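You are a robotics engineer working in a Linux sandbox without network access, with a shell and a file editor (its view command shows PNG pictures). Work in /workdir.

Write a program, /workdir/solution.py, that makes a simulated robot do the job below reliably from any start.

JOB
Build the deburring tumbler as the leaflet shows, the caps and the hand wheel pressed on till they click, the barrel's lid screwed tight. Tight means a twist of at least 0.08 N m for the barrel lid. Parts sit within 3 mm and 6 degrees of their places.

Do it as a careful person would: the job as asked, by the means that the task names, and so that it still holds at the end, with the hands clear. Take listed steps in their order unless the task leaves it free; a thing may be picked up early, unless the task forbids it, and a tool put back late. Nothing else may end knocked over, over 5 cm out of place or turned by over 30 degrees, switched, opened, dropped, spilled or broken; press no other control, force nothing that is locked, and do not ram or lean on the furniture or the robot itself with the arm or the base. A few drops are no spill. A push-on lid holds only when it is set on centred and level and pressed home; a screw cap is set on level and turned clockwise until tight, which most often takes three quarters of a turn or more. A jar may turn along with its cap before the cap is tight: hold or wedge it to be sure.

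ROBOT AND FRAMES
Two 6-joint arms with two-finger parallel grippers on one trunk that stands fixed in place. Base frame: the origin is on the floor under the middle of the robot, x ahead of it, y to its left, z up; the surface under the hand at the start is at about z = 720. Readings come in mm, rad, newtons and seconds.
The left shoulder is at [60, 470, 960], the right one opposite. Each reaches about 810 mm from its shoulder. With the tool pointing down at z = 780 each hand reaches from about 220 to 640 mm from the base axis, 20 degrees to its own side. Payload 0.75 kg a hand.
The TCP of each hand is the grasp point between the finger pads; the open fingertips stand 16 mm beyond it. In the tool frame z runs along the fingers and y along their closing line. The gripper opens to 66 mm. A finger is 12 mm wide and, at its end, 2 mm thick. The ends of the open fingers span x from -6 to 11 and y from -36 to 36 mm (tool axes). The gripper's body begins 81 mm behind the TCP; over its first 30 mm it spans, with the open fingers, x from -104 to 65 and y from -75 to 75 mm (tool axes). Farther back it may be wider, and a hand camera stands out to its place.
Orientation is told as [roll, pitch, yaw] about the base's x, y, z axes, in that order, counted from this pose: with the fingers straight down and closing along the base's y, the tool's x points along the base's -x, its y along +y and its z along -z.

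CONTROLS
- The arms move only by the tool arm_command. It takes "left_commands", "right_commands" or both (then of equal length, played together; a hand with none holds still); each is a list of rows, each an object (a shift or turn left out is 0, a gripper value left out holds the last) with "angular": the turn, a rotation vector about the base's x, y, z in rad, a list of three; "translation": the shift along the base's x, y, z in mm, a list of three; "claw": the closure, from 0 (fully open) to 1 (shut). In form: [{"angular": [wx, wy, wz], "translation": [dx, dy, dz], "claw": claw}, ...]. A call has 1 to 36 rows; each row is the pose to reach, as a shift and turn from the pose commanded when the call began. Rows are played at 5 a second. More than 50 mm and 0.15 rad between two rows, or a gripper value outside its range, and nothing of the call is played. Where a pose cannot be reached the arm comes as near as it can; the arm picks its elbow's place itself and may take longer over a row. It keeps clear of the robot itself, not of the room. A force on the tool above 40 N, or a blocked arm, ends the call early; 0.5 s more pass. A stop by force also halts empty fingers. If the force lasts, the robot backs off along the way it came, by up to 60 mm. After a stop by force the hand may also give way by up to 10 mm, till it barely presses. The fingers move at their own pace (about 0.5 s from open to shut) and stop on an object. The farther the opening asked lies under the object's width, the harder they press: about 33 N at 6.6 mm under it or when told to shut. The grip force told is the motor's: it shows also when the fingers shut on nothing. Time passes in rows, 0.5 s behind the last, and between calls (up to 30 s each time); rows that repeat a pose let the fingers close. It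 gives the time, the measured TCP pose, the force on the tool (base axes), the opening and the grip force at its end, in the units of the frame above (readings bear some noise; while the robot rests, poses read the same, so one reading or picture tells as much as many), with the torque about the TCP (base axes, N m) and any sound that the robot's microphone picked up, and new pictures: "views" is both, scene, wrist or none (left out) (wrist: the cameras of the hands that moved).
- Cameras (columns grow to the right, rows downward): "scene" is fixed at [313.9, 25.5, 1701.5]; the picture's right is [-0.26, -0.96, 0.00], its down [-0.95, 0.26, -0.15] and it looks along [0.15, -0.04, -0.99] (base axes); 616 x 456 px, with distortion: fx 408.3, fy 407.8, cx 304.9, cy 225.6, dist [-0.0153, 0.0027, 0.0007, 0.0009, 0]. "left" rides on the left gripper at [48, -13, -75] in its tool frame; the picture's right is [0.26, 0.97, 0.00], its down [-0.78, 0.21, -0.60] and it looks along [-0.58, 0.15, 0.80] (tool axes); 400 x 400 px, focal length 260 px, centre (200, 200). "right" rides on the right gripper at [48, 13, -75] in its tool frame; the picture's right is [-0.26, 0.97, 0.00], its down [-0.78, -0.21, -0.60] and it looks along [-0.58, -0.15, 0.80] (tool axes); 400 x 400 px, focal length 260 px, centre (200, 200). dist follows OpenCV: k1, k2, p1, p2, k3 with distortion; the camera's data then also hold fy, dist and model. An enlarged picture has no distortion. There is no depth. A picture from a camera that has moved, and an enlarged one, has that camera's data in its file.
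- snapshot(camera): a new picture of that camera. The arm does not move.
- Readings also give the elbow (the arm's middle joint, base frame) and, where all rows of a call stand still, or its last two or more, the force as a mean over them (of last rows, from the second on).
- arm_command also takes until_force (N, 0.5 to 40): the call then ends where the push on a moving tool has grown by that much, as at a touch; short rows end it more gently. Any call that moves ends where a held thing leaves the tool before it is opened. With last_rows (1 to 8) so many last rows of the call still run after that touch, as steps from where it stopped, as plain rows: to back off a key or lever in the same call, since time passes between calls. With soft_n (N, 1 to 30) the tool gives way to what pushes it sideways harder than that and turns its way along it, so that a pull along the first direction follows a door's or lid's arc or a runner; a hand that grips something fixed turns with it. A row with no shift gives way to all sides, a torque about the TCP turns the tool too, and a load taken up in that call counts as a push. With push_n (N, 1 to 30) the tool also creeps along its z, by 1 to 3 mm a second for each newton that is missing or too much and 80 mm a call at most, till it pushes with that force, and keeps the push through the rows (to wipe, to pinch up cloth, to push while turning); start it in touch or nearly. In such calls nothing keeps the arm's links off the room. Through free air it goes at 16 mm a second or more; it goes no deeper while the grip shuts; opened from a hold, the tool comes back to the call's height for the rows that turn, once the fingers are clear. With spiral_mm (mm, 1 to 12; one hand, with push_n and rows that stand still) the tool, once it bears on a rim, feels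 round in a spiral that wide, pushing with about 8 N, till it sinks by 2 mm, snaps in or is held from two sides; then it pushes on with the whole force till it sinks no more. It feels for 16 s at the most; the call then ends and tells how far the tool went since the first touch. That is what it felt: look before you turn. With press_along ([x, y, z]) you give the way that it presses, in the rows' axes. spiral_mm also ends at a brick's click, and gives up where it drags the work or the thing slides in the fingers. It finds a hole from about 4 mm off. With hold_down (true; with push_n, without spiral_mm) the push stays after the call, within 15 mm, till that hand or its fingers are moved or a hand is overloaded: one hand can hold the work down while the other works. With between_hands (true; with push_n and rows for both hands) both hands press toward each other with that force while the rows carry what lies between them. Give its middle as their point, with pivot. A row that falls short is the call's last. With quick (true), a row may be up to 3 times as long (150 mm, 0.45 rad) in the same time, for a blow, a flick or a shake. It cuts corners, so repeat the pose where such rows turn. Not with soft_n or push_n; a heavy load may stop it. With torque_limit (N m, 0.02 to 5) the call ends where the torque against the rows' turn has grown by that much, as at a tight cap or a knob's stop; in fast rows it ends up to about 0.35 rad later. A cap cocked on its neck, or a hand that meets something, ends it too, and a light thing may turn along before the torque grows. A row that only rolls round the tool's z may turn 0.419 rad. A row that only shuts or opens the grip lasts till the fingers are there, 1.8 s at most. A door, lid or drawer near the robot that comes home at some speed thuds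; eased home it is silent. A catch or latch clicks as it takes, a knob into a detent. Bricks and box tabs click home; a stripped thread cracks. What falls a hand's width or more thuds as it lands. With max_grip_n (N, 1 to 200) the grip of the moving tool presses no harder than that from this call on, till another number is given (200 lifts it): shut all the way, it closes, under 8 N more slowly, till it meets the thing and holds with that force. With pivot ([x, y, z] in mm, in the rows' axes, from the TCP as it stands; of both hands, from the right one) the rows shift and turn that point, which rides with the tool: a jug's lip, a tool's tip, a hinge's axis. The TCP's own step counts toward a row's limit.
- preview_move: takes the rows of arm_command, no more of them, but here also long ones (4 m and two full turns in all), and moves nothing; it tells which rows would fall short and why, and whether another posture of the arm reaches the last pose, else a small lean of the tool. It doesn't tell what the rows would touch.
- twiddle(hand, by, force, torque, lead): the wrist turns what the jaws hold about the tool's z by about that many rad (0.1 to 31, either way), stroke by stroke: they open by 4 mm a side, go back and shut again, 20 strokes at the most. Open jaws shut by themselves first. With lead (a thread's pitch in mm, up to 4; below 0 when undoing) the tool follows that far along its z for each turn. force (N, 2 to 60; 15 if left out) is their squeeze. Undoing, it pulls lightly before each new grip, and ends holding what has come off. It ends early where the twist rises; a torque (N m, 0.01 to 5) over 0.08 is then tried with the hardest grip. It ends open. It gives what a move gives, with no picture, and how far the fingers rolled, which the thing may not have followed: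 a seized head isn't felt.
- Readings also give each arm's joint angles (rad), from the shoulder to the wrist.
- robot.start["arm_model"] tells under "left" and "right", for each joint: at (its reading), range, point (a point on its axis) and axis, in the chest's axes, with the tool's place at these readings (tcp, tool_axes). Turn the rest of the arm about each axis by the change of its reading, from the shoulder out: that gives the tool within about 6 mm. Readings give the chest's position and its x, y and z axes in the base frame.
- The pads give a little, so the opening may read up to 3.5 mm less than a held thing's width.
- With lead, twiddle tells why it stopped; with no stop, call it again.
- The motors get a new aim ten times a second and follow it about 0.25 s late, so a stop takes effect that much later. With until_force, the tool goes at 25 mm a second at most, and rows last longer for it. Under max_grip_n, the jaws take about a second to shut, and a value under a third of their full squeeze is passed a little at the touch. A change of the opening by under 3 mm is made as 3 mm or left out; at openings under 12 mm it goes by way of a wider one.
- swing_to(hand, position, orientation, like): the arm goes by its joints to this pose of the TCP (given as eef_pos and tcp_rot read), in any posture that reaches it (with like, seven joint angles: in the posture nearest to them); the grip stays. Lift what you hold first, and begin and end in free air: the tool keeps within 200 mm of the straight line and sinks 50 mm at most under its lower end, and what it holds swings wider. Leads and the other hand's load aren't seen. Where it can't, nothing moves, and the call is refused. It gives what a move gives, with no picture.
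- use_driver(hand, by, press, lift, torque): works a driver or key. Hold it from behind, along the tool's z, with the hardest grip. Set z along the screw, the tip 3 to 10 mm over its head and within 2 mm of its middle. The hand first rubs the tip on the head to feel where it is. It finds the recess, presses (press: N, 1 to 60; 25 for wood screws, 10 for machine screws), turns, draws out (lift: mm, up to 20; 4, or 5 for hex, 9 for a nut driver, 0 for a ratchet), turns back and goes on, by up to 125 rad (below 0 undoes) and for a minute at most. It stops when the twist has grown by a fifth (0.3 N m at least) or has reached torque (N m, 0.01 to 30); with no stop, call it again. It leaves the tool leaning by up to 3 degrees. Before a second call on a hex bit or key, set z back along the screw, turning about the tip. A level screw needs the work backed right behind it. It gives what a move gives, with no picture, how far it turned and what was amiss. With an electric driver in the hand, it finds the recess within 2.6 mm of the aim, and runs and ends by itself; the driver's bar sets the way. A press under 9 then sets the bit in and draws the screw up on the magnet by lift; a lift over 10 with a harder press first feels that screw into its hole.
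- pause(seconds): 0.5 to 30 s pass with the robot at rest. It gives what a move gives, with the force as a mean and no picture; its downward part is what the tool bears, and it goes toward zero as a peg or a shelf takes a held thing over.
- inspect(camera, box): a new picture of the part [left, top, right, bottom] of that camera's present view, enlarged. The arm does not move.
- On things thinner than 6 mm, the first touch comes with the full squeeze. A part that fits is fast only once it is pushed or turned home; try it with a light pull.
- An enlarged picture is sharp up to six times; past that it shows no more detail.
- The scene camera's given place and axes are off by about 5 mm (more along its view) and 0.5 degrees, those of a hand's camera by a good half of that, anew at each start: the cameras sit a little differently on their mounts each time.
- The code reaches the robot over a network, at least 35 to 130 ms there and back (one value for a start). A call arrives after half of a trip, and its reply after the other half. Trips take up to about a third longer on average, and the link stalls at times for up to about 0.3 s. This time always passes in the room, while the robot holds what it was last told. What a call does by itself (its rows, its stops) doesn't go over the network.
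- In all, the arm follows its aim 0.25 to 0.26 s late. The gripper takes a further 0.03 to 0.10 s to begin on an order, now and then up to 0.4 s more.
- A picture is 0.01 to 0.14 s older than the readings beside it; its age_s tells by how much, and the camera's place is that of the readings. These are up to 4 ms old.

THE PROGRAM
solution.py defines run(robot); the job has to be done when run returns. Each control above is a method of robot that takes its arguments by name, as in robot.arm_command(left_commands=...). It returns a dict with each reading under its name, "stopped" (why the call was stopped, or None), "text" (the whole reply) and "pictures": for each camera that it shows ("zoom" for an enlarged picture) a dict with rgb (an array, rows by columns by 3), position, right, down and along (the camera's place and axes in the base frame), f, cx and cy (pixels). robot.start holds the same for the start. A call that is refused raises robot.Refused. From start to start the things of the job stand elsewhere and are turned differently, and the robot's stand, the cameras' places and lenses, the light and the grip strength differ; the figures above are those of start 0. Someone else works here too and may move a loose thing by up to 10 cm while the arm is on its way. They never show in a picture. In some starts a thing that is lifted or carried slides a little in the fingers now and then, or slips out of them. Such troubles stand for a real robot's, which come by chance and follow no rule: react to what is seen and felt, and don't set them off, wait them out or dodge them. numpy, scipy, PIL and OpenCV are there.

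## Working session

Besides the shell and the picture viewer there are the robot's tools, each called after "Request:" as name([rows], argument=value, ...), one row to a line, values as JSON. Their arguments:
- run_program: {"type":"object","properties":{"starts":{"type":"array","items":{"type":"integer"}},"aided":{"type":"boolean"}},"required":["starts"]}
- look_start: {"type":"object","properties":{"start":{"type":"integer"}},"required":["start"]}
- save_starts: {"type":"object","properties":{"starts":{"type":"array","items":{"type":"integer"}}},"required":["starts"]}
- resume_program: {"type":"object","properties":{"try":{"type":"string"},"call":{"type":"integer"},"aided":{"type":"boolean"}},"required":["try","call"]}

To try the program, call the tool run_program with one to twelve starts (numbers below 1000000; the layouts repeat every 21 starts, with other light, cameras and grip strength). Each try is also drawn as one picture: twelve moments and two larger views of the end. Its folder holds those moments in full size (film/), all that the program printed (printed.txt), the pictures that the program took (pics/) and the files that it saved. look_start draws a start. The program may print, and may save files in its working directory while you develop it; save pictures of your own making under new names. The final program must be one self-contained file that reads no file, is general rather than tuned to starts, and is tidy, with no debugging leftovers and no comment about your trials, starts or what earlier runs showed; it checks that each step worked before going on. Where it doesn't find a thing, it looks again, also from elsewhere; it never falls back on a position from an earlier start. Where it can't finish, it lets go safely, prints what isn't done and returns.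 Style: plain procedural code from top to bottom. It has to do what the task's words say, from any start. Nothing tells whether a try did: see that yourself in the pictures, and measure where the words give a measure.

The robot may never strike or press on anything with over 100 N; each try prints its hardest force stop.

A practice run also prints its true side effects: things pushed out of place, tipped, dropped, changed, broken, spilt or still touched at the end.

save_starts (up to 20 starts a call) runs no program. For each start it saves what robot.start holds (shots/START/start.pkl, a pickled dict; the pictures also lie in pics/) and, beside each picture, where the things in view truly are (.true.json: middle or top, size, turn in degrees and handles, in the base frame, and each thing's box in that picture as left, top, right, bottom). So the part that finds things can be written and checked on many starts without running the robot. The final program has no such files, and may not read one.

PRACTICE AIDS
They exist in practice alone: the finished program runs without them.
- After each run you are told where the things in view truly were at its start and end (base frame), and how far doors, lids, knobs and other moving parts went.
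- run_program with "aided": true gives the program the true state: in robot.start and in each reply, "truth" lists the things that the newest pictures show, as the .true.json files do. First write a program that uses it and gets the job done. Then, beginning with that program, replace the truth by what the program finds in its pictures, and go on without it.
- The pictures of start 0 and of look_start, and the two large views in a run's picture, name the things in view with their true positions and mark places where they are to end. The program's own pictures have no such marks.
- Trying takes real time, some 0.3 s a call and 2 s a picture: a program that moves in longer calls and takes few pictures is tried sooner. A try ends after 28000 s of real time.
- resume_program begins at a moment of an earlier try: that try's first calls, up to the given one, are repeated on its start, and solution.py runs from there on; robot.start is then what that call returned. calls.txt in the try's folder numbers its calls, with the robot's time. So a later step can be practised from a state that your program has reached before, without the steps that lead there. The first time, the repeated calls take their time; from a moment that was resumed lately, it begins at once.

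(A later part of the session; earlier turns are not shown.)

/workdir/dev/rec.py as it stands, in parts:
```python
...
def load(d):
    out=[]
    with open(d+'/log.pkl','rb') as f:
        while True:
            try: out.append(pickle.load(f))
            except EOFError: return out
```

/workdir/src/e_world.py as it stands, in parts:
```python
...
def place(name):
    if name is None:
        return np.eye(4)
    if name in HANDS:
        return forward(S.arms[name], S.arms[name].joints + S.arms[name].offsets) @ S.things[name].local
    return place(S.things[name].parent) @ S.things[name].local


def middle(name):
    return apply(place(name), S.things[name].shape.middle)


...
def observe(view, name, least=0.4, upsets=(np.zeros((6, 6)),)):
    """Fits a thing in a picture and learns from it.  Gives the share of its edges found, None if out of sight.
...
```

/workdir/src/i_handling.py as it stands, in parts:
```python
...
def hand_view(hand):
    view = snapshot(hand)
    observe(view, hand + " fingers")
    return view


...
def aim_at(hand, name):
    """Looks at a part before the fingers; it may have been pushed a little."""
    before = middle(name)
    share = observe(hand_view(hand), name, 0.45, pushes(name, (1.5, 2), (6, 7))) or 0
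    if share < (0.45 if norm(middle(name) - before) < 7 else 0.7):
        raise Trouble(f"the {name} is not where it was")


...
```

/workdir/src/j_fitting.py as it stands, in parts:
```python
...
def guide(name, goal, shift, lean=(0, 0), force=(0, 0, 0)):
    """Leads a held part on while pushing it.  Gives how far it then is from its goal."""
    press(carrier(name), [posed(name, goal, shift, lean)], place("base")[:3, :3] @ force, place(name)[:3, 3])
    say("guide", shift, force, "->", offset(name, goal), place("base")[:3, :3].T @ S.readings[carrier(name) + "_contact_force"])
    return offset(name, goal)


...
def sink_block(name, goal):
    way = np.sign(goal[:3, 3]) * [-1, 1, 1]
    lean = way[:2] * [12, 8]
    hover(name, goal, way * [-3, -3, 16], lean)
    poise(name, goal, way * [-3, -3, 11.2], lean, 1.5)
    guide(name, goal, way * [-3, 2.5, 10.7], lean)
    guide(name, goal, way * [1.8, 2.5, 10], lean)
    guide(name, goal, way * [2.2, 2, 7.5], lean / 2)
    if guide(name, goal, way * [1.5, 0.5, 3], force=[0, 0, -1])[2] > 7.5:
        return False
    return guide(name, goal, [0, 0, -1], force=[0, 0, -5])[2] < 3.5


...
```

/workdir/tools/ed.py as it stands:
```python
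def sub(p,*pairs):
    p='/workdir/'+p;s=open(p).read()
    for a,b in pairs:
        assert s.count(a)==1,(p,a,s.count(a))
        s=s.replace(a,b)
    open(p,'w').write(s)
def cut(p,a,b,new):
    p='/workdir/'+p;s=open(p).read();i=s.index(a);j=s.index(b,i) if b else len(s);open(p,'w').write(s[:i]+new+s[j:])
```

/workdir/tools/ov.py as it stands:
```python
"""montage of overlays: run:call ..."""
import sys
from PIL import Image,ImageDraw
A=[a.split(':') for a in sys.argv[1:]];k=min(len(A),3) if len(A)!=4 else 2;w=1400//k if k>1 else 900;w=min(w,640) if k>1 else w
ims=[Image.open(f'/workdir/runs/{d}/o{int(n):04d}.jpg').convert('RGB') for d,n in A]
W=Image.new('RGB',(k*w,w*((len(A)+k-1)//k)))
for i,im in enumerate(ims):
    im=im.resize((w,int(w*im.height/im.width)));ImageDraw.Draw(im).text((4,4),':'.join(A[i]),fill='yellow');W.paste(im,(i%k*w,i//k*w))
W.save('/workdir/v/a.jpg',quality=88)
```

```bash
cd /workdir && cat src/e_world.py; ls runs/044_start44 | head -20; ls runs/044_start44/pics | tail -3; cat dev/rec.py | head -50
```

```text
# ---------------------------------------------------------------- what is where
# Each thing has a pose relative to its parent: the table, the base, or a hand.  One Kalman filter holds
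# the errors of all these poses (in each thing's own axes) and the offsets of the arms' joints.

def spread(shift, angle):
    return np.r_[np.broadcast_to(shift, 3), np.broadcast_to(angle, 3) * DEG]


def new_slot(sigma):
    start = len(S.covariance)
    S.covariance = np.pad(S.covariance, (0, 6))
    S.covariance[start:, start:] = np.diag(np.square(sigma))
    return slice(start, start + 6)


def settle(name, parent, local, sigma, shape=None):
    """Takes a thing to be at this pose in its parent, whatever was known before."""
    if name not in S.things:
        S.things[name] = SimpleNamespace(slot=new_slot(sigma), shape=shape)
    thing = S.things[name]
    thing.parent, thing.local = parent, local
    S.covariance[thing.slot], S.covariance[:, thing.slot] = 0, 0
    loosen(name, sigma)


def loosen(name, sigma):
    slot = S.things[name].slot
    S.covariance[slot, slot] += np.diag(np.square(sigma))


def place(name):
    if name is None:
        return np.eye(4)
    if name in HANDS:
        return forward(S.arms[name], S.arms[name].joints + S.arms[name].offsets) @ S.things[name].local
    return place(S.things[name].parent) @ S.things[name].local


def middle(name):
    return apply(place(name), S.things[name].shape.middle)


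def lever(frame, pivot):
    """Takes a step in a frame's own axes to a step about the pivot, in base axes."""
    rotation = frame[:3, :3]
    return np.block([[rotation, np.cross(rotation.T, pivot - frame[:3, 3]).T], [np.zeros((3, 3)), rotation]])


def sensitivity(name, pivot):
    """How a thing moves with each of the filter's unknowns."""
    result = np.zeros((6, len(S.covariance)))
    while name is not None:
        result[:, S.things[name].slot] = lever(place(name), pivot)
        if name in HANDS:
            arm = S.arms[name]
            result[:, arm.slot] = jacobian(arm, arm.joints + arm.offsets, pivot)
        name = S.things[name].parent
    return result


def relative(name, other):
    pivot = place(name)[:3, 3]
    return sensitivity(name, pivot) - sensitivity(other, pivot)


def doubt(name, other):
    """The covariance of one thing's pose as seen from another."""
    slope = relative(name, other)
    return slope @ S.covariance @ slope.T


def learn(slope, evidence, pull):
    """Takes in a measurement of slope @ unknowns, given as an information matrix and vector."""
    cross = S.covariance @ slope.T
    gain = cross @ np.linalg.inv(np.eye(len(slope)) + evidence @ slope @ cross)
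    change = gain @ pull
    S.covariance = S.covariance - gain @ evidence @ cross.T
    S.covariance = (S.covariance + S.covariance.T) / 2
    for thing in S.things.values():
        step = change[thing.slot]
        thing.local = thing.local @ pose(step[:3], turn(step[3:]))
    for arm in S.arms.values():
        arm.offsets = arm.offsets + change[arm.slot]


def rewrite(name, rows):
    """Makes a thing's errors the given combination of the present unknowns."""
    change = np.eye(len(S.covariance))
    change[S.things[name].slot] = rows
    S.covariance = change @ S.covariance @ change.T


def adopt(name, parent):
    """From now on the thing moves with this parent."""
    now, thing = place(name), S.things[name]
    rewrite(name, np.linalg.solve(lever(now, now[:3, 3]), relative(name, parent)))
    thing.parent, thing.local = parent, inverse(place(parent)) @ now


def relabel(name, change):
    """Gives a thing other axes, as its symmetry allows."""
    thing = S.things[name]
    rows = np.zeros((6, len(S.covariance)))
    rows[:, thing.slot] = np.linalg.inv(lever(change, np.zeros(3)))
    rewrite(name, rows)
    thing.local = thing.local @ change


def take_readings(reply):
    S.sounds += "".join(text for text in reply["text"].splitlines() if text.startswith("heard"))
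    S.readings.update({key: value for key, value in reply.items() if key != "pictures"})
    for hand in HANDS:
        if hand + "_eef_pos" not in reply:
            continue
        arm, thing = S.arms[hand], S.things[hand]
        told = pose(reply[hand + "_eef_pos"], Rotation.from_euler("xyz", reply[hand + "_tcp_rot"]).as_matrix() @ FLIP)
        joints = np.array(reply[hand + "_joint angles"])[JOINTS]
        joints = refine(arm, told, joints, joints[3])
        kept = np.exp(-norm(joints - arm.joints) / 0.6)
        arm.joints, arm.told = joints, told
        rewrite(hand, np.eye(len(S.covariance))[thing.slot] * kept)
        loosen(hand, FLEX * np.sqrt(1 - kept ** 2))
        thing.local = nudged(np.eye(4), difference(thing.local, np.eye(4)) * kept)
        if reply[hand + "_grip_width"] != arm.width:
            arm.width = reply[hand + "_grip_width"]
            S.things[hand + " fingers"].shape = finger_shape(arm.width)
    return reply


def clicked():
    """Whether a part was heard to click home, and not to come off again."""
    return S.sounds.rfind("snap") > S.sounds.rfind("pop")


FLEX = spread(0.7, 0.25)


def set_up(robot):
    start = robot.start
    S.robot, S.readings, S.things, S.arms, S.covariance = robot, {}, {}, {}, np.zeros((0, 0))
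    S.fitted, S.carried, S.calibrated, S.doubted, S.mishaps, S.sounds, S.busy = {}, {}, set(), [], Counter(), "", "right"
    S.balance = {camera: np.ones(3, np.float32) for camera in HANDS + ("scene",)}
    S.lenses = {camera: make_view(picture, camera) for camera, picture in start["pictures"].items()}
    chest = pose(start["chest position"], Rotation.from_matrix(np.array(start["chest axes"]).T).as_matrix())
    for hand in HANDS:
        arm = S.arms[hand] = make_arm(start["arm_model"][hand], chest)
        arm.slot, arm.width = new_slot(np.array([1.2, 1.5, 1.5, 2.8, 2.8, 2.8]) * DEG), None
        settle(hand, None, np.eye(4), FLEX, HAND)
        settle(hand + " fingers", hand, np.eye(4), np.zeros(6))
    take_readings(start)
    for hand in HANDS:
        settle(hand + " camera", hand, inverse(S.arms[hand].told) @ S.lenses[hand].place, spread(3.0, 0.3))
    S.trunk = TRUNK, inverse(chest), apply(chest, TRUNK.middle)
    settle("scene camera", None, S.lenses["scene"].place, spread([5, 5, 10], 0.5))
    settle("table", None, pose([0, 0, TABLE]), spread([0, 0, 2], 0))
    settle("edge", "table", pose([0, -2000, 0]), np.zeros(6))


TABLE = 720.0


# ---------------------------------------------------------------- looking

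def snapshot(camera):
    return make_view(take_readings(S.robot.snapshot(camera=camera))["pictures"][camera], camera)


def close_up(camera, points, border=8.0):
    """An enlarged picture that holds the points, with a border in mm."""
    lens = S.lenses[camera]
    lens.place = place(camera + " camera")
    pixels = project(lens, points)
    size = np.array(lens.image.shape[1::-1], float)
    extent = np.ptp(pixels, axis=0) + 2 * border * lens.focal / norm(np.mean(points, 0) - lens.place[:3, 3])
    box = size * np.clip((extent / size).max(), 1 / 6, 1)
    low = np.clip((pixels.min(0) + pixels.max(0) - box) / 2, 0, size - box)
    reply = S.robot.inspect(camera=camera, box=[int(value) for value in np.r_[low, low + box]])
    return make_view(reply["pictures"]["zoom"], camera)


def in_the_way(view, name):
    """The other things that may hide part of this one."""
    eye, target, own = view.place[:3, 3], middle(name), S.things[name].shape.radius
    result = []
    for other, thing in S.things.items():
        if thing.shape and other not in (name, view.camera):
            along = np.clip((middle(other) - eye) @ unit(target - eye), 0, norm(target - eye))
            if norm(middle(other) - eye - along * unit(target - eye)) < own + thing.shape.radius:
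                result.append((thing.shape, place(other)))
    return result


def observe(view, name, least=0.4, upsets=(np.zeros((6, 6)),)):
    """Fits a thing in a picture and learns from it.  Gives the share of its edges found, None if out of sight.

    The upsets are covariances of how the thing may have moved since it was last seen, the likeliest first.
    """
    view.place = place(view.camera + " camera")
    thing, now, slope = S.things[name], place(name), relative(name, view.camera + " camera")
    ray = middle(name) - view.place[:3, 3]
    errors = np.c_[np.diag(spread(0.08, 0.06 + 3 / thing.shape.radius)), np.r_[ray * 0.12 / thing.shape.radius, 0, 0, 0]]
    errors = lever(pose(middle(name)), now[:3, 3]) @ errors
    floor, own, blockers = errors @ errors.T, lever(now, now[:3, 3]), in_the_way(view, name)
    fits = []
    for rank, upset in enumerate(upsets):
        prior = slope @ S.covariance @ slope.T + floor + own @ upset @ own.T
        step, evidence, share, length = match(view, thing.shape, now, prior, blockers)
        if length >= 15:
            fits.append((share - 0.06 * rank, share, step, evidence, prior, upset))
        elif rank == 0:
            return None
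        if share > 0.88:
            break
    _, share, step, evidence, prior, upset = max(fits, key=lambda fit: fit[0])
    if share >= least:
        S.covariance[thing.slot, thing.slot] += upset
        soften = np.linalg.inv(np.eye(6) + evidence @ floor)
        learn(slope, soften @ evidence, soften @ (evidence + np.linalg.inv(prior)) @ step)
    return share


def seen(view, name, least=0.45, upsets=(np.zeros((6, 6)),)):
    return (observe(view, name, least, upsets) or 0) >= least


def stirred(name, sigma):
    """The covariance of a move of a thing about its middle, by this much in the robot's axes."""
    root = np.linalg.solve(lever(place(name), middle(name)), np.diag(sigma))
    return root @ root.T


def stir(name, sigma):
    S.covariance[S.things[name].slot, S.things[name].slot] += stirred(name, sigma)
calls.txt
cp_00pan_57.pkl
cp_01block_82.pkl
cp_02block_159.pkl
cp_03block_236.pkl
cp_04block_319.pkl
cp_05drive_398.pkl
cp_05drive_418.pkl
cp_06idle_442.pkl
cp_07cap_465.pkl
cp_08cap_525.pkl
cp_09cap_568.pkl
cp_10cap_598.pkl
cp_11wheel_630.pkl
cp_12barrel_684.pkl
cp_13lid_731.pkl
cp_13lid_775.pkl
dev.txt
film
film.png
983_left.png
993_left.json
993_left.png
"""development only: records every call and reply"""
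import pickle,time,numpy as np
class Rec:
    def __init__(s,robot):
        s._r=robot; s.start=robot.start; s.Refused=robot.Refused; s.n=0; s.f=open('log.pkl','wb'); s._log('start',{},robot.start)
    def _log(s,name,kw,r):
        q={k:v for k,v in r.items() if k!='pictures'}
        q['pictures']={c:{k:v for k,v in p.items() if k!='rgb'} for c,p in r.get('pictures',{}).items()}
        pickle.dump((s.n,name,kw,q),s.f); s.f.flush()
    def __getattr__(s,name):
        fn=getattr(s._r,name)
        def call(**kw):
            s.n+=1
            r=fn(**kw); s._log(name,kw,r); return r
        return call
def load(d):
    out=[]
    with open(d+'/log.pkl','rb') as f:
        while True:
            try: out.append(pickle.load(f))
            except EOFError: return out
```

```bash
cd /workdir && python3 - <<'E'
import sys;sys.path[:0]=['dev']
import rec,numpy as np
L=rec.load('runs/044_start44')
from scipy.spatial.transform import Rotation as R
B=R.from_euler('z',-135,degrees=True).as_matrix()
for n,name,kw,q in L:
    if 744<=n<=790:
        t=[x for x in q.get('truth',[]) if x['name']=='barrel lid']
        print(n,name,list(kw)[:2],q.get('left_eef_pos'),q.get('left_grip_width'),q.get('left_contact_force'),[(B.T@(np.array(x['centre'])-[491,-110,720])).round(1) for x in t])
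E
sed -n '/^\[73[1-9]\]/,/^\[761\]/p' runs/044_start44/dev.txt | cut -c1-160; python3 tools/ov.py 044_start44:754 044_start44:760 044_start42:835 044_start42:838
```

```text
744 snapshot ['camera'] None None None [array([   0.7, -142.1,   36. ])]
745 arm_command ['right_commands'] [330.2, 432.1, 957.4] 65.9 [-0.5, 0.4, 0.5] [array([  -0.7, -140.7,   13. ])]
746 arm_command ['right_commands'] [330.2, 432.1, 957.4] 65.9 [-0.4, 0.4, 0.5] [array([   0.7, -140.7,    8. ])]
747 arm_command ['right_commands'] [330.2, 432.2, 957.4] 65.9 [-0.4, -0.3, 0.1] [array([   0.7, -140.7,    7. ])]
748 arm_command ['right_commands'] [330.2, 432.2, 957.4] 65.9 [-0.3, -0.2, 0.7] [array([  -0. , -141.4,    8. ])]
749 arm_command ['right_commands'] [330.2, 432.2, 957.4] 65.9 [-0.4, -0.5, 0.2] [array([   0.7, -140.7,    7. ])]
750 arm_command ['right_commands'] [330.2, 432.2, 957.4] 65.9 [0.0, -0.4, -0.3] [array([   0.7, -140.7,    7. ])]
751 snapshot ['camera'] None None None [array([   0.7, -140.7,    7. ])]
752 arm_command ['right_commands'] [330.2, 432.2, 957.4] 65.9 [-0.6, 0.7, -0.1] [array([   0.7, -140.7,    7. ])]
753 arm_command ['left_commands'] [353.5, 21.8, 761.2] 65.9 [-1.7, 3.1, 6.3] [array([   0.7, -140.7,    7. ])]
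754 snapshot ['camera'] None None None [array([   0.7, -140.7,    7. ])]
755 inspect ['camera', 'box'] None None None [array([   0.7, -140.7,    7. ])]
756 arm_command ['left_commands'] [353.6, 21.5, 761.3] 47.0 [-1.3, 2.5, 3.9] [array([   0.7, -140.7,    7. ])]
757 arm_command ['left_commands'] [357.1, 18.3, 755.5] 47.0 [-4.1, 4.1, 5.4] [array([   0.7, -140.7,    7. ])]
758 arm_command ['left_commands'] [374.1, -2.4, 745.2] 47.0 [-2.7, 5.3, 5.6] [array([   0.7, -140.7,    7. ])]
759 arm_command ['left_commands'] [371.9, -3.2, 744.1] 47.0 [1.1, -1.1, -4.0] [array([   0.7, -140.7,    7. ])]
760 snapshot ['camera'] None None None [array([   0.7, -140.7,    7. ])]
761 arm_command ['max_grip_n', 'left_commands'] [371.0, -4.2, 744.4] 0.0 [-0.4, 0.2, -2.7] [array([   6.4, -118.1,    7. ])]
762 arm_command ['left_commands'] [371.0, -4.3, 744.5] 0.0 [0.5, -0.9, -1.2] [array([   6.4, -118.1,    7. ])]
763 arm_command ['left_commands'] [371.3, -4.5, 745.4] 10.1 [0.4, -1.1, 0.8] [array([   6.4, -118.1,    7. ])]
764 arm_command ['left_commands'] [352.4, 23.3, 755.4] 10.1 [2.9, -4.2, -7.9] [array([   6.4, -118.1,    7. ])]
765 arm_command ['left_commands'] [331.1, 430.5, 961.4] 10.1 [-0.3, -0.4, 2.4] [array([   6.4, -118.1,    7. ])]
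766 arm_command ['right_commands'] [330.4, 431.2, 959.2] 10.1 [-2.6, -0.3, -0.3] [array([   6.4, -118.1,    7. ])]
767 arm_command ['right_commands'] [330.3, 431.2, 959.2] 10.1 [-2.2, 0.5, 0.3] [array([   6.4, -118.1,    7. ])]
768 inspect ['camera', 'box'] None None None [array([   6.4, -118.1,    7. ])]
769 inspect ['camera', 'box'] None None None [array([   6.4, -118.1,    7. ])]
770 inspect ['camera', 'box'] None None None [array([   6.4, -118.1,    7. ])]
771 inspect ['camera', 'box'] None None None [array([   6.4, -118.1,    7. ])]
772 inspect ['camera', 'box'] None None None [array([   6.4, -118.1,    7. ])]
773 inspect ['camera', 'box'] None None None [array([   6.4, -118.1,    7. ])]
774 inspect ['camera', 'box'] None None None [array([   6.4, -118.1,    7. ])]
775 inspect ['camera', 'box'] None None None [array([   6.4, -118.1,    7. ])]
776 arm_command ['left_commands'] [390.0, -23.8, 783.5] 65.9 [-5.4, 7.4, 2.9] [array([   6.4, -118.1,    7. ])]
777 snapshot ['camera'] None None None [array([   6.4, -118.1,    7. ])]
778 inspect ['camera', 'box'] None None None [array([   6.4, -118.1,    7. ])]
779 arm_command ['left_commands'] [390.5, -24.4, 783.6] 47.0 [-5.3, 8.0, 2.5] [array([   6.4, -118.1,    7. ])]
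780 arm_command ['left_commands'] [394.3, -28.9, 773.6] 47.0 [-6.1, 10.0, 2.0] [array([   6.4, -118.1,    7. ])]
781 arm_command ['left_commands'] [400.5, -36.1, 746.8] 47.0 [-6.9, 8.8, 3.8] [array([   6.4, -118.1,    7. ])]
782 snapshot ['camera'] None None None [array([   6.4, -118.1,    7. ])]
783 arm_command ['max_grip_n', 'left_commands'] [401.2, -37.1, 747.5] 31.9 [-5.8, 7.8, 3.6] [array([   5.7, -117.4,    8. ])]
784 arm_command ['left_commands'] [401.7, -36.7, 776.3] 31.9 [6.0, -10.4, -5.4] [array([   4.9, -118.1,   36. ])]
785 snapshot ['camera'] None None None [array([   4.9, -118.1,   36. ])]
786 arm_command ['left_commands'] [347.3, -59.6, 771.1] 31.9 [6.6, -12.8, -5.1] [array([  58.7, -139.3,   31. ])]
787 snapshot ['camera'] None None None [array([  58.7, -139.3,   31. ])]
788 arm_command ['left_commands'] [347.5, -58.6, 751.0] 31.9 [-0.1, -1.4, 3.2] [array([  58., -140.,   11.])]
789 arm_command ['left_commands'] [346.9, -58.0, 747.0] 31.9 [-3.8, 8.9, 6.4] [array([  58. , -141.4,    7. ])]
790 arm_command ['left_commands'] [347.7, -60.3, 747.2] 31.9 [1.7, -0.7, 9.3] [array([  59.4, -138.6,    7. ])]
[731]   obs right 259 base 0.51 [ 0.37  0.38  0.29  0.07 -0.07 -0.05] sd [0.84 0.85 0.71 0.25 0.25 0.27]
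[731]   obs right 259 barrel 0.94 [-0.66 -0.66  0.    0.15 -0.15  0.08] sd [1.17 1.18 0.64 1.01 1.01 1.01]
[731] in place barrel 0.9406795189216965 0.1 [ 43.11  -0.12  77.83   0.05 -89.88   0.05]
[731] done barrel TRUE tumbler barrel [-4.9  0.7 77. ] yaw -45.0 tilt 90 base [491.0, -110.0, 730.0] -135.0
[731] checkpoint 13lid_731
[731] ==== take lid right True 33 5.0 [ 155.57   81.42   -0.03   -0.     -0.03 -132.15]
[733]   obs right 259 lid 0.79 [-0.15  0.69  0.04  0.02  0.    0.  ] sd [0.85 0.8  0.72 0.25 0.26 0.26]
[739]   obs right 259 lid 0.85 [ 0.53  0.25  0.57 -0.03  0.06  0.  ] sd [0.61 0.54 0.63 0.25 0.25 0.27]
[742]   obs right 259 lid 0.82 [-0.72 -0.53 -0.16  0.39 -0.84 -0.02] sd [0.49 0.31 0.58 0.49 0.68 0.41]
[742] hold lid True [-2.27 -0.13 -1.13  0.05 -1.18  0.02]
[744]   obs right 259 lid 0.82 [-0.12 -0.23  0.29  0.02 -0.06 -0.01] sd [0.29 0.34 0.49 0.8  0.62 0.45]
[744] hold lid True [-2.06 -0.17 -1.45  0.09 -1.24  0.02]
[751]   obs right 259 lid 0.81 [-0.81 -0.33 -0.28 -0.01  0.01  0.  ] sd [0.99 0.98 0.71 0.26 0.26 0.27]
[751] ==== take lid left False 33 3.6 [   0.55 -139.66   -0.     -0.03   -0.      9.02]
[754]   obs left 259 lid 0.94 [-3.34  5.12 -1.97  0.15  0.07 -0.01] sd [1.24 1.22 0.89 0.27 0.28 0.29]
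[760]   obs left 259 lid 0.95 [ 0.35  0.12 -0.9  -0.06 -0.04 -0.04] sd [1.02 1.22 0.52 0.26 0.27 0.29]
[761] TROUBLE the left fingers stopped at 0.0 mm, not at about 33
```

View /workdir/v/a.jpg

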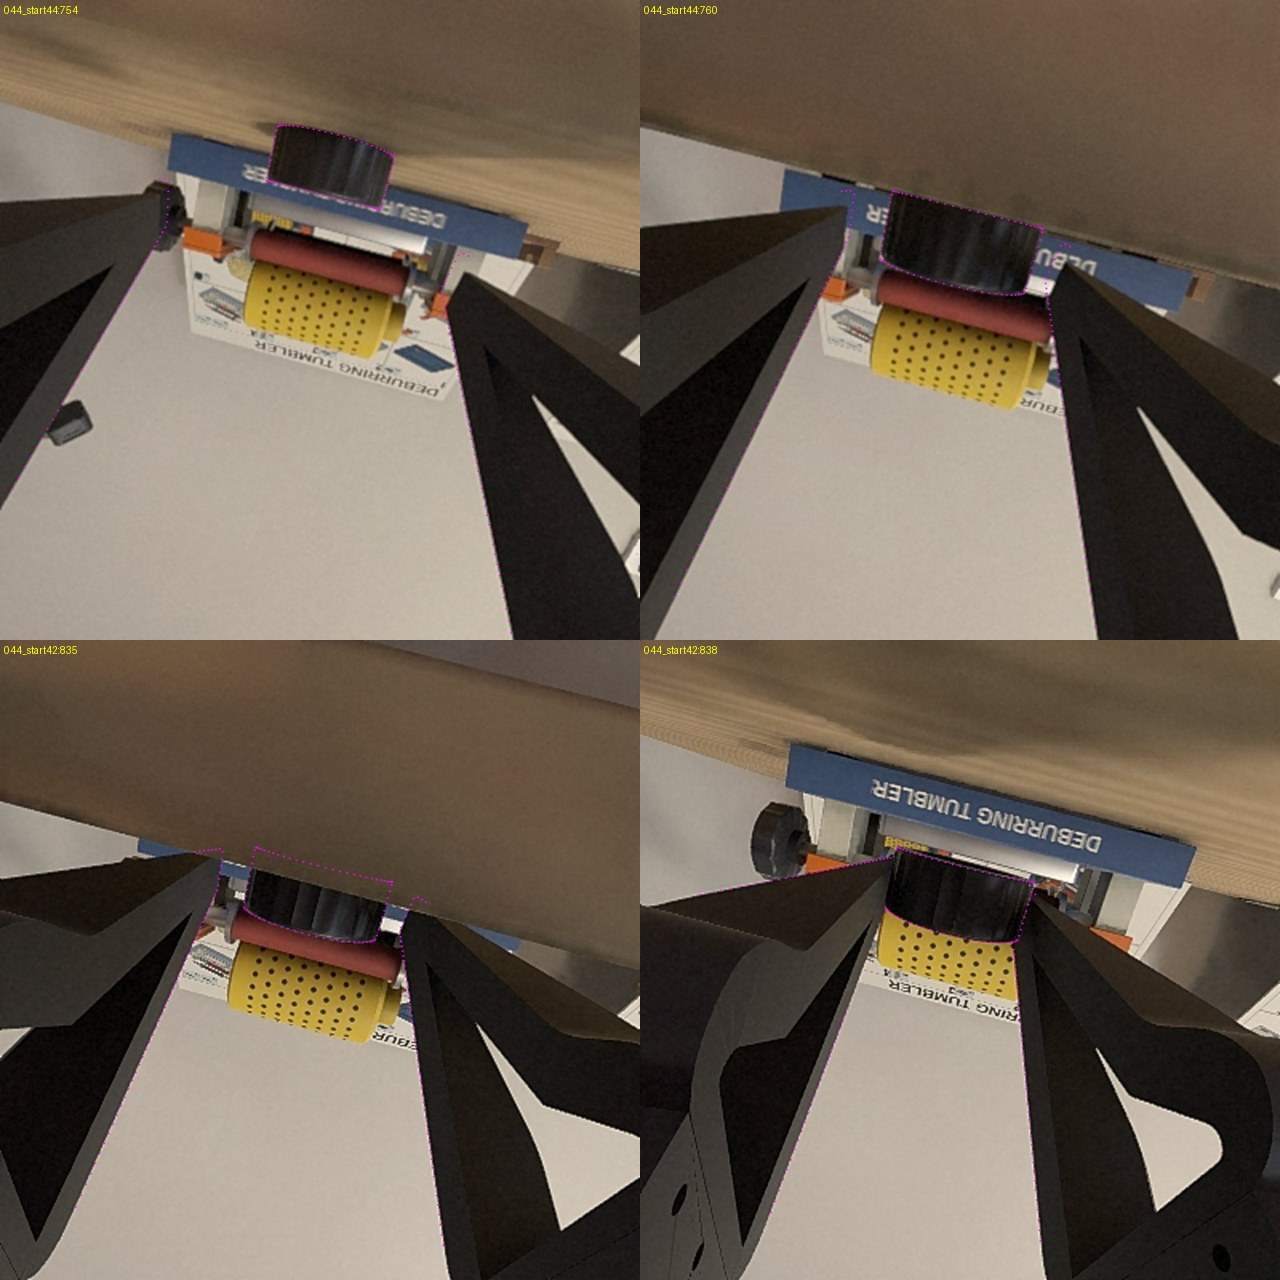

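```bash
cd /workdir && python3 - <<'E'
from PIL import Image
import numpy as np
a=Image.open('runs/044_start44/pics/754_left.png').convert('RGB').crop((150,60,270,150)).resize((840,630),Image.BICUBIC)
b=Image.open('runs/044_start44/o0754.jpg').crop((300,120,540,300)).resize((840,630),Image.BICUBIC)
a=Image.fromarray((255*(np.array(a)/255)**.6).astype('uint8'))
im=Image.new('RGB',(1680,630));im.paste(a,(0,0));im.paste(b,(840,0));im.save('v/a.jpg',quality=88)
E
grep -n "lid" src/b_shapes.py; cat src/c_vision.py | sed -n '/^def match/,/^def [a-z_]*(.*/p' | head -70
```

```text
3:# walls about its z axis, and convex solids that hide what lies behind them.
52:    solids = [np.unique(np.round(ConvexHull(body).equations, 6), axis=0) for body in bodies]
55:    return SimpleNamespace(edges=np.vstack(edges) if edges else np.zeros((0, 13)), solids=solids, bodies=bodies,
106:def lid_shape(rim=16.45, top=13.9):
143:          "lid": lid_shape()}
def match(view, shape, place, covariance, blockers=()):
    """Fits a shape's edges.  Gives the step from place, the evidence as a matrix, and the share of edges found."""
    step = search(view, shape, place, covariance, blockers)
    prior = np.linalg.inv(covariance)
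    smooth = cv2.GaussianBlur(view.image, (0, 0), 0.7)
    evidence, share, length = np.zeros((6, 6)), 0.0, 0.0
    for window in (2.0, 1.5, 1.2, 1.0):
        now = nudged(place, step)
        points, tangents, inward, weight = visible_edges(view, shape, now, blockers)
        if len(points) < 8:
            return np.zeros(6), np.zeros((6, 6)), 0.0, 0.0
        pixels, normals, scale, motion = edge_geometry(view, points, tangents, inward, now[:3, 3])
        motion = np.einsum("ni,nij->nj", normals, motion)
        offsets = np.arange(-8, 8.1, 0.5)
        across = pixels[:, None] + normals[:, None] * offsets[:, None]
        sideways = (normals[:, ::-1] * [1, -1])[:, None]
        profile = sum(lookup(smooth, across + sideways * k) for k in (-2, -1, 0, 1, 2)) / 5
        slope = np.linalg.norm(profile[:, 2:] - profile[:, :-2], axis=2)
        slope *= in_frame(view, across, 1)[:, 2:] & in_frame(view, across, 1)[:, :-2]
        slope /= profile[:, 12:21].mean((1, 2))[:, None] + 25
        slope = np.maximum(slope - np.percentile(slope, 30, axis=1)[:, None], 0)
        offsets = offsets[1:-1]
        width = window * np.hypot(0.9, 1.7 * shape.rough * scale)[:, None]
        peak = (slope * np.exp(-0.5 * (offsets / width) ** 2)).argmax(1)
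        found = offsets[peak]
        for _ in range(3):
            near = slope ** 2 * np.exp(-0.5 * ((offsets - found[:, None]) / 1.3) ** 2) + 1e-12
            found = (near * offsets).sum(1) / near.sum(1)
        strength = slope[np.arange(len(peak)), peak]
        sure = strength ** 2 / (strength ** 2 + 0.025 ** 2)
        noise = np.hypot(0.35, shape.rough * scale)
        change = np.zeros(6)
        for _ in range(4):
            miss = (found - motion @ change) / noise
            trust = weight * sure / (1 + (miss / (1.2 * window)) ** 2) ** 2 / noise ** 2 * STEP / 12
            evidence = motion.T @ (motion * trust[:, None])
            change = np.linalg.solve(evidence + prior, motion.T @ (trust * found) - prior @ step)
        step = difference(nudged(now, change), place)
        share = float((weight * sure * (abs(miss) < 2.5)).sum() / weight.sum())
        length = float(weight.sum() * STEP)
    return step, evidence, share, length
Traceback (most recent call last):
  File "<stdin>", line 3, in <module>
FileNotFoundError: [Errno 2] No such file or directory: 'runs/044_start44/pics/754_left.png'
```

View /workdir/v/a.jpg

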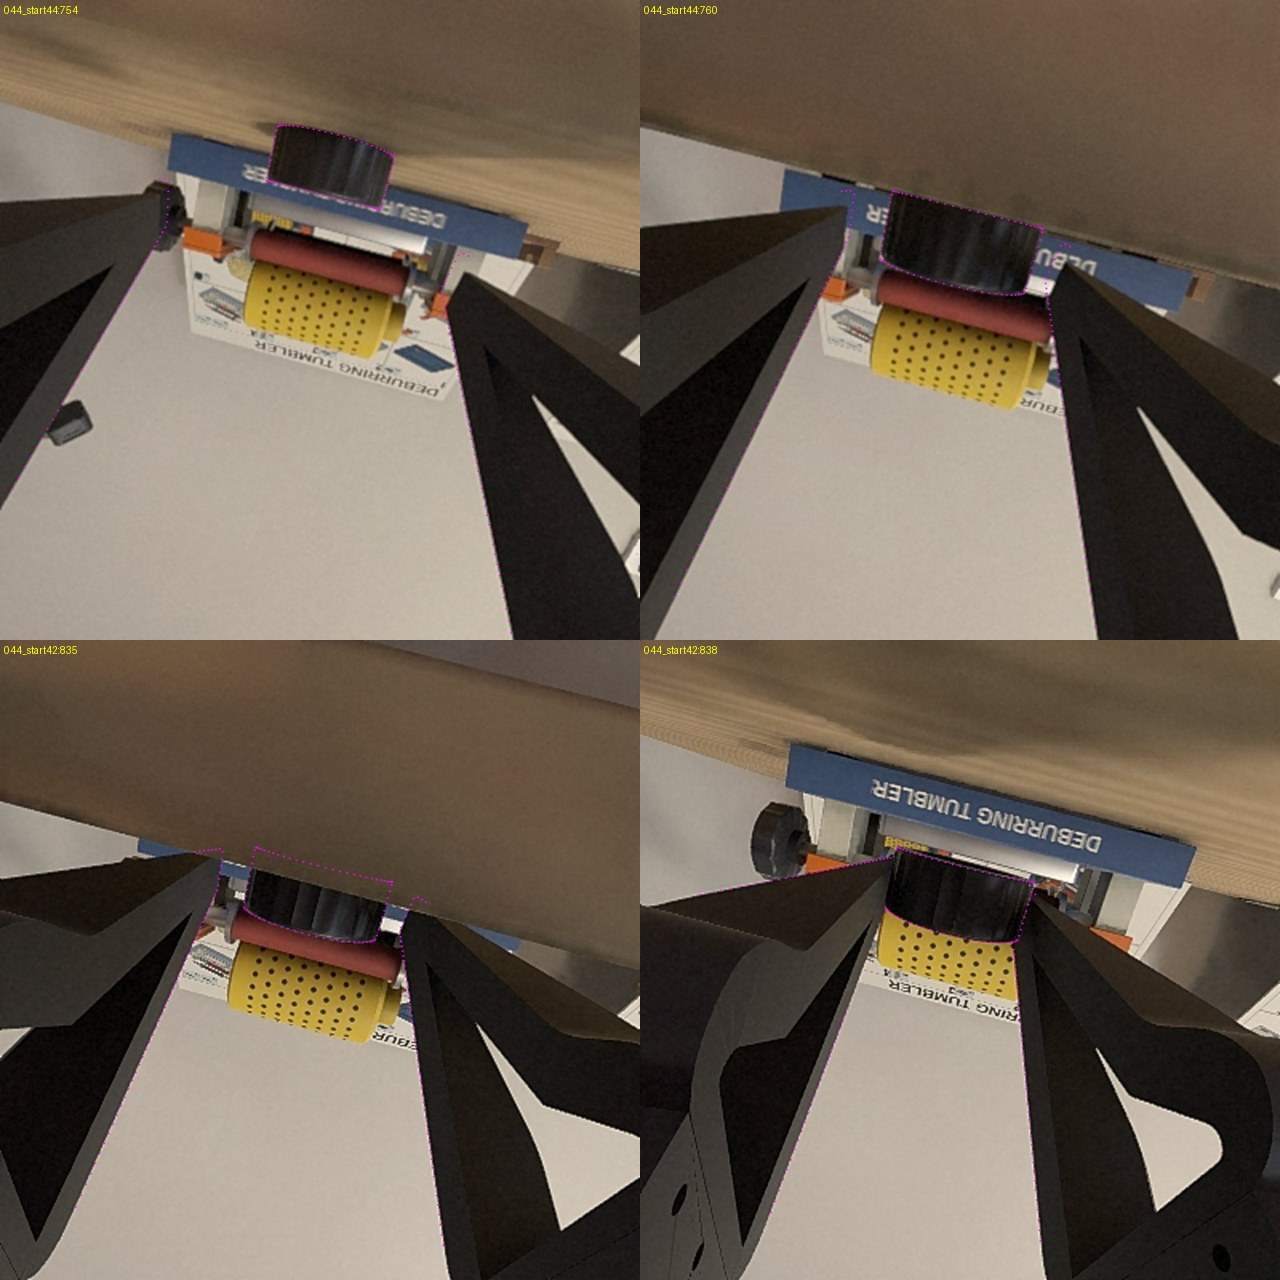

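```bash
cd /workdir && python3 - <<'E'
exec(open('/workdir/tools/ed.py').read())
sub('src/j_fitting.py',("""    guide(name, goal, way * [2.2, 2, 7.5], lean / 2)
    if guide(name, goal, way * [1.5, 0.5, 3], force=[0, 0, -1])[2] > 7.5:""","""    guide(name, goal, way * [1.7, 1.2, 7.5], lean / 2, [0, 0, -3])
    if guide(name, goal, way * [1, 0.5, 3], force=[0, 0, -3])[2] > 7.5:"""))
sub('src/i_handling.py',('''    """Looks at a part before the fingers; it may have been pushed a little."""
    before = middle(name)
    share = observe(hand_view(hand), name, 0.45,''','''    """Looks at a part before the fingers; it may have been pushed a little.  A level look needs the base as a mark."""
    before, view = middle(name), hand_view(hand)
    if view.place[2, 2] > -0.5:
        observe(view, "base")
    share = observe(view, name, 0.45,'''))
E
grep -n -B3 "no longer" runs/044_start42/dev.txt | cut -c1-160; ls runs/044_start42/pics | sed -n '100,104p'; cat tools/res.sh; grep -n -A14 "^def likeness" src/k_finding.py; grep -n -A10 "^def outline" src/*.py
```

```text
613-[799] ==== take lid right True 33 5.1 [  98.31  158.13   -0.04   -0.01   -0.01 -105.98]
614-[801]   obs right 259 lid 0.87 [ 0.32  1.08  0.04  0.03 -0.    0.  ] sd [0.84 0.78 0.68 0.25 0.25 0.26]
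615-[802]   obs scene 587 base 0.29 [ 0.  0. -0.  0.  0. -0.] sd [0.44 0.39 0.58 0.07 0.08 0.16]
616:[802] TROUBLE the base is no longer where it was
081_right.png
094_right.json
094_right.png
098_left.json
098_left.png
#!/bin/bash
# usage: res.sh cp1 cp2 ... : builds a program that resumes from whichever checkpoint fits
cd /workdir; python3 -c "
import sys,os;print('CPS=',[os.path.abspath(p) for p in sys.argv[1:]])" "$@" > /tmp/cps.py
python3 tools/build.py /tmp/cps.py exp/res.py $X exp/full.py
src/k_finding.py:17:def outline(view, shape, where):
src/k_finding.py-18-    mask = np.zeros(view.image.shape[:2], np.uint8)
src/k_finding.py-19-    for body in shape.bodies:
src/k_finding.py-20-        points = apply(where, body)
src/k_finding.py-21-        if apply(inverse(view.place), points)[:, 2].min() > 5:
src/k_finding.py-22-            cv2.fillConvexPoly(mask, cv2.convexHull(np.round(project(view, points) * 8).astype(np.int32)), 1, shift=3)
src/k_finding.py-23-    return mask
src/k_finding.py-24-
src/k_finding.py-25-
src/k_finding.py-26-def grown(mask, pixels):
src/k_finding.py-27-    return cv2.dilate(mask, cv2.getStructuringElement(cv2.MORPH_ELLIPSE, (2 * int(pixels) + 1,) * 2))
```

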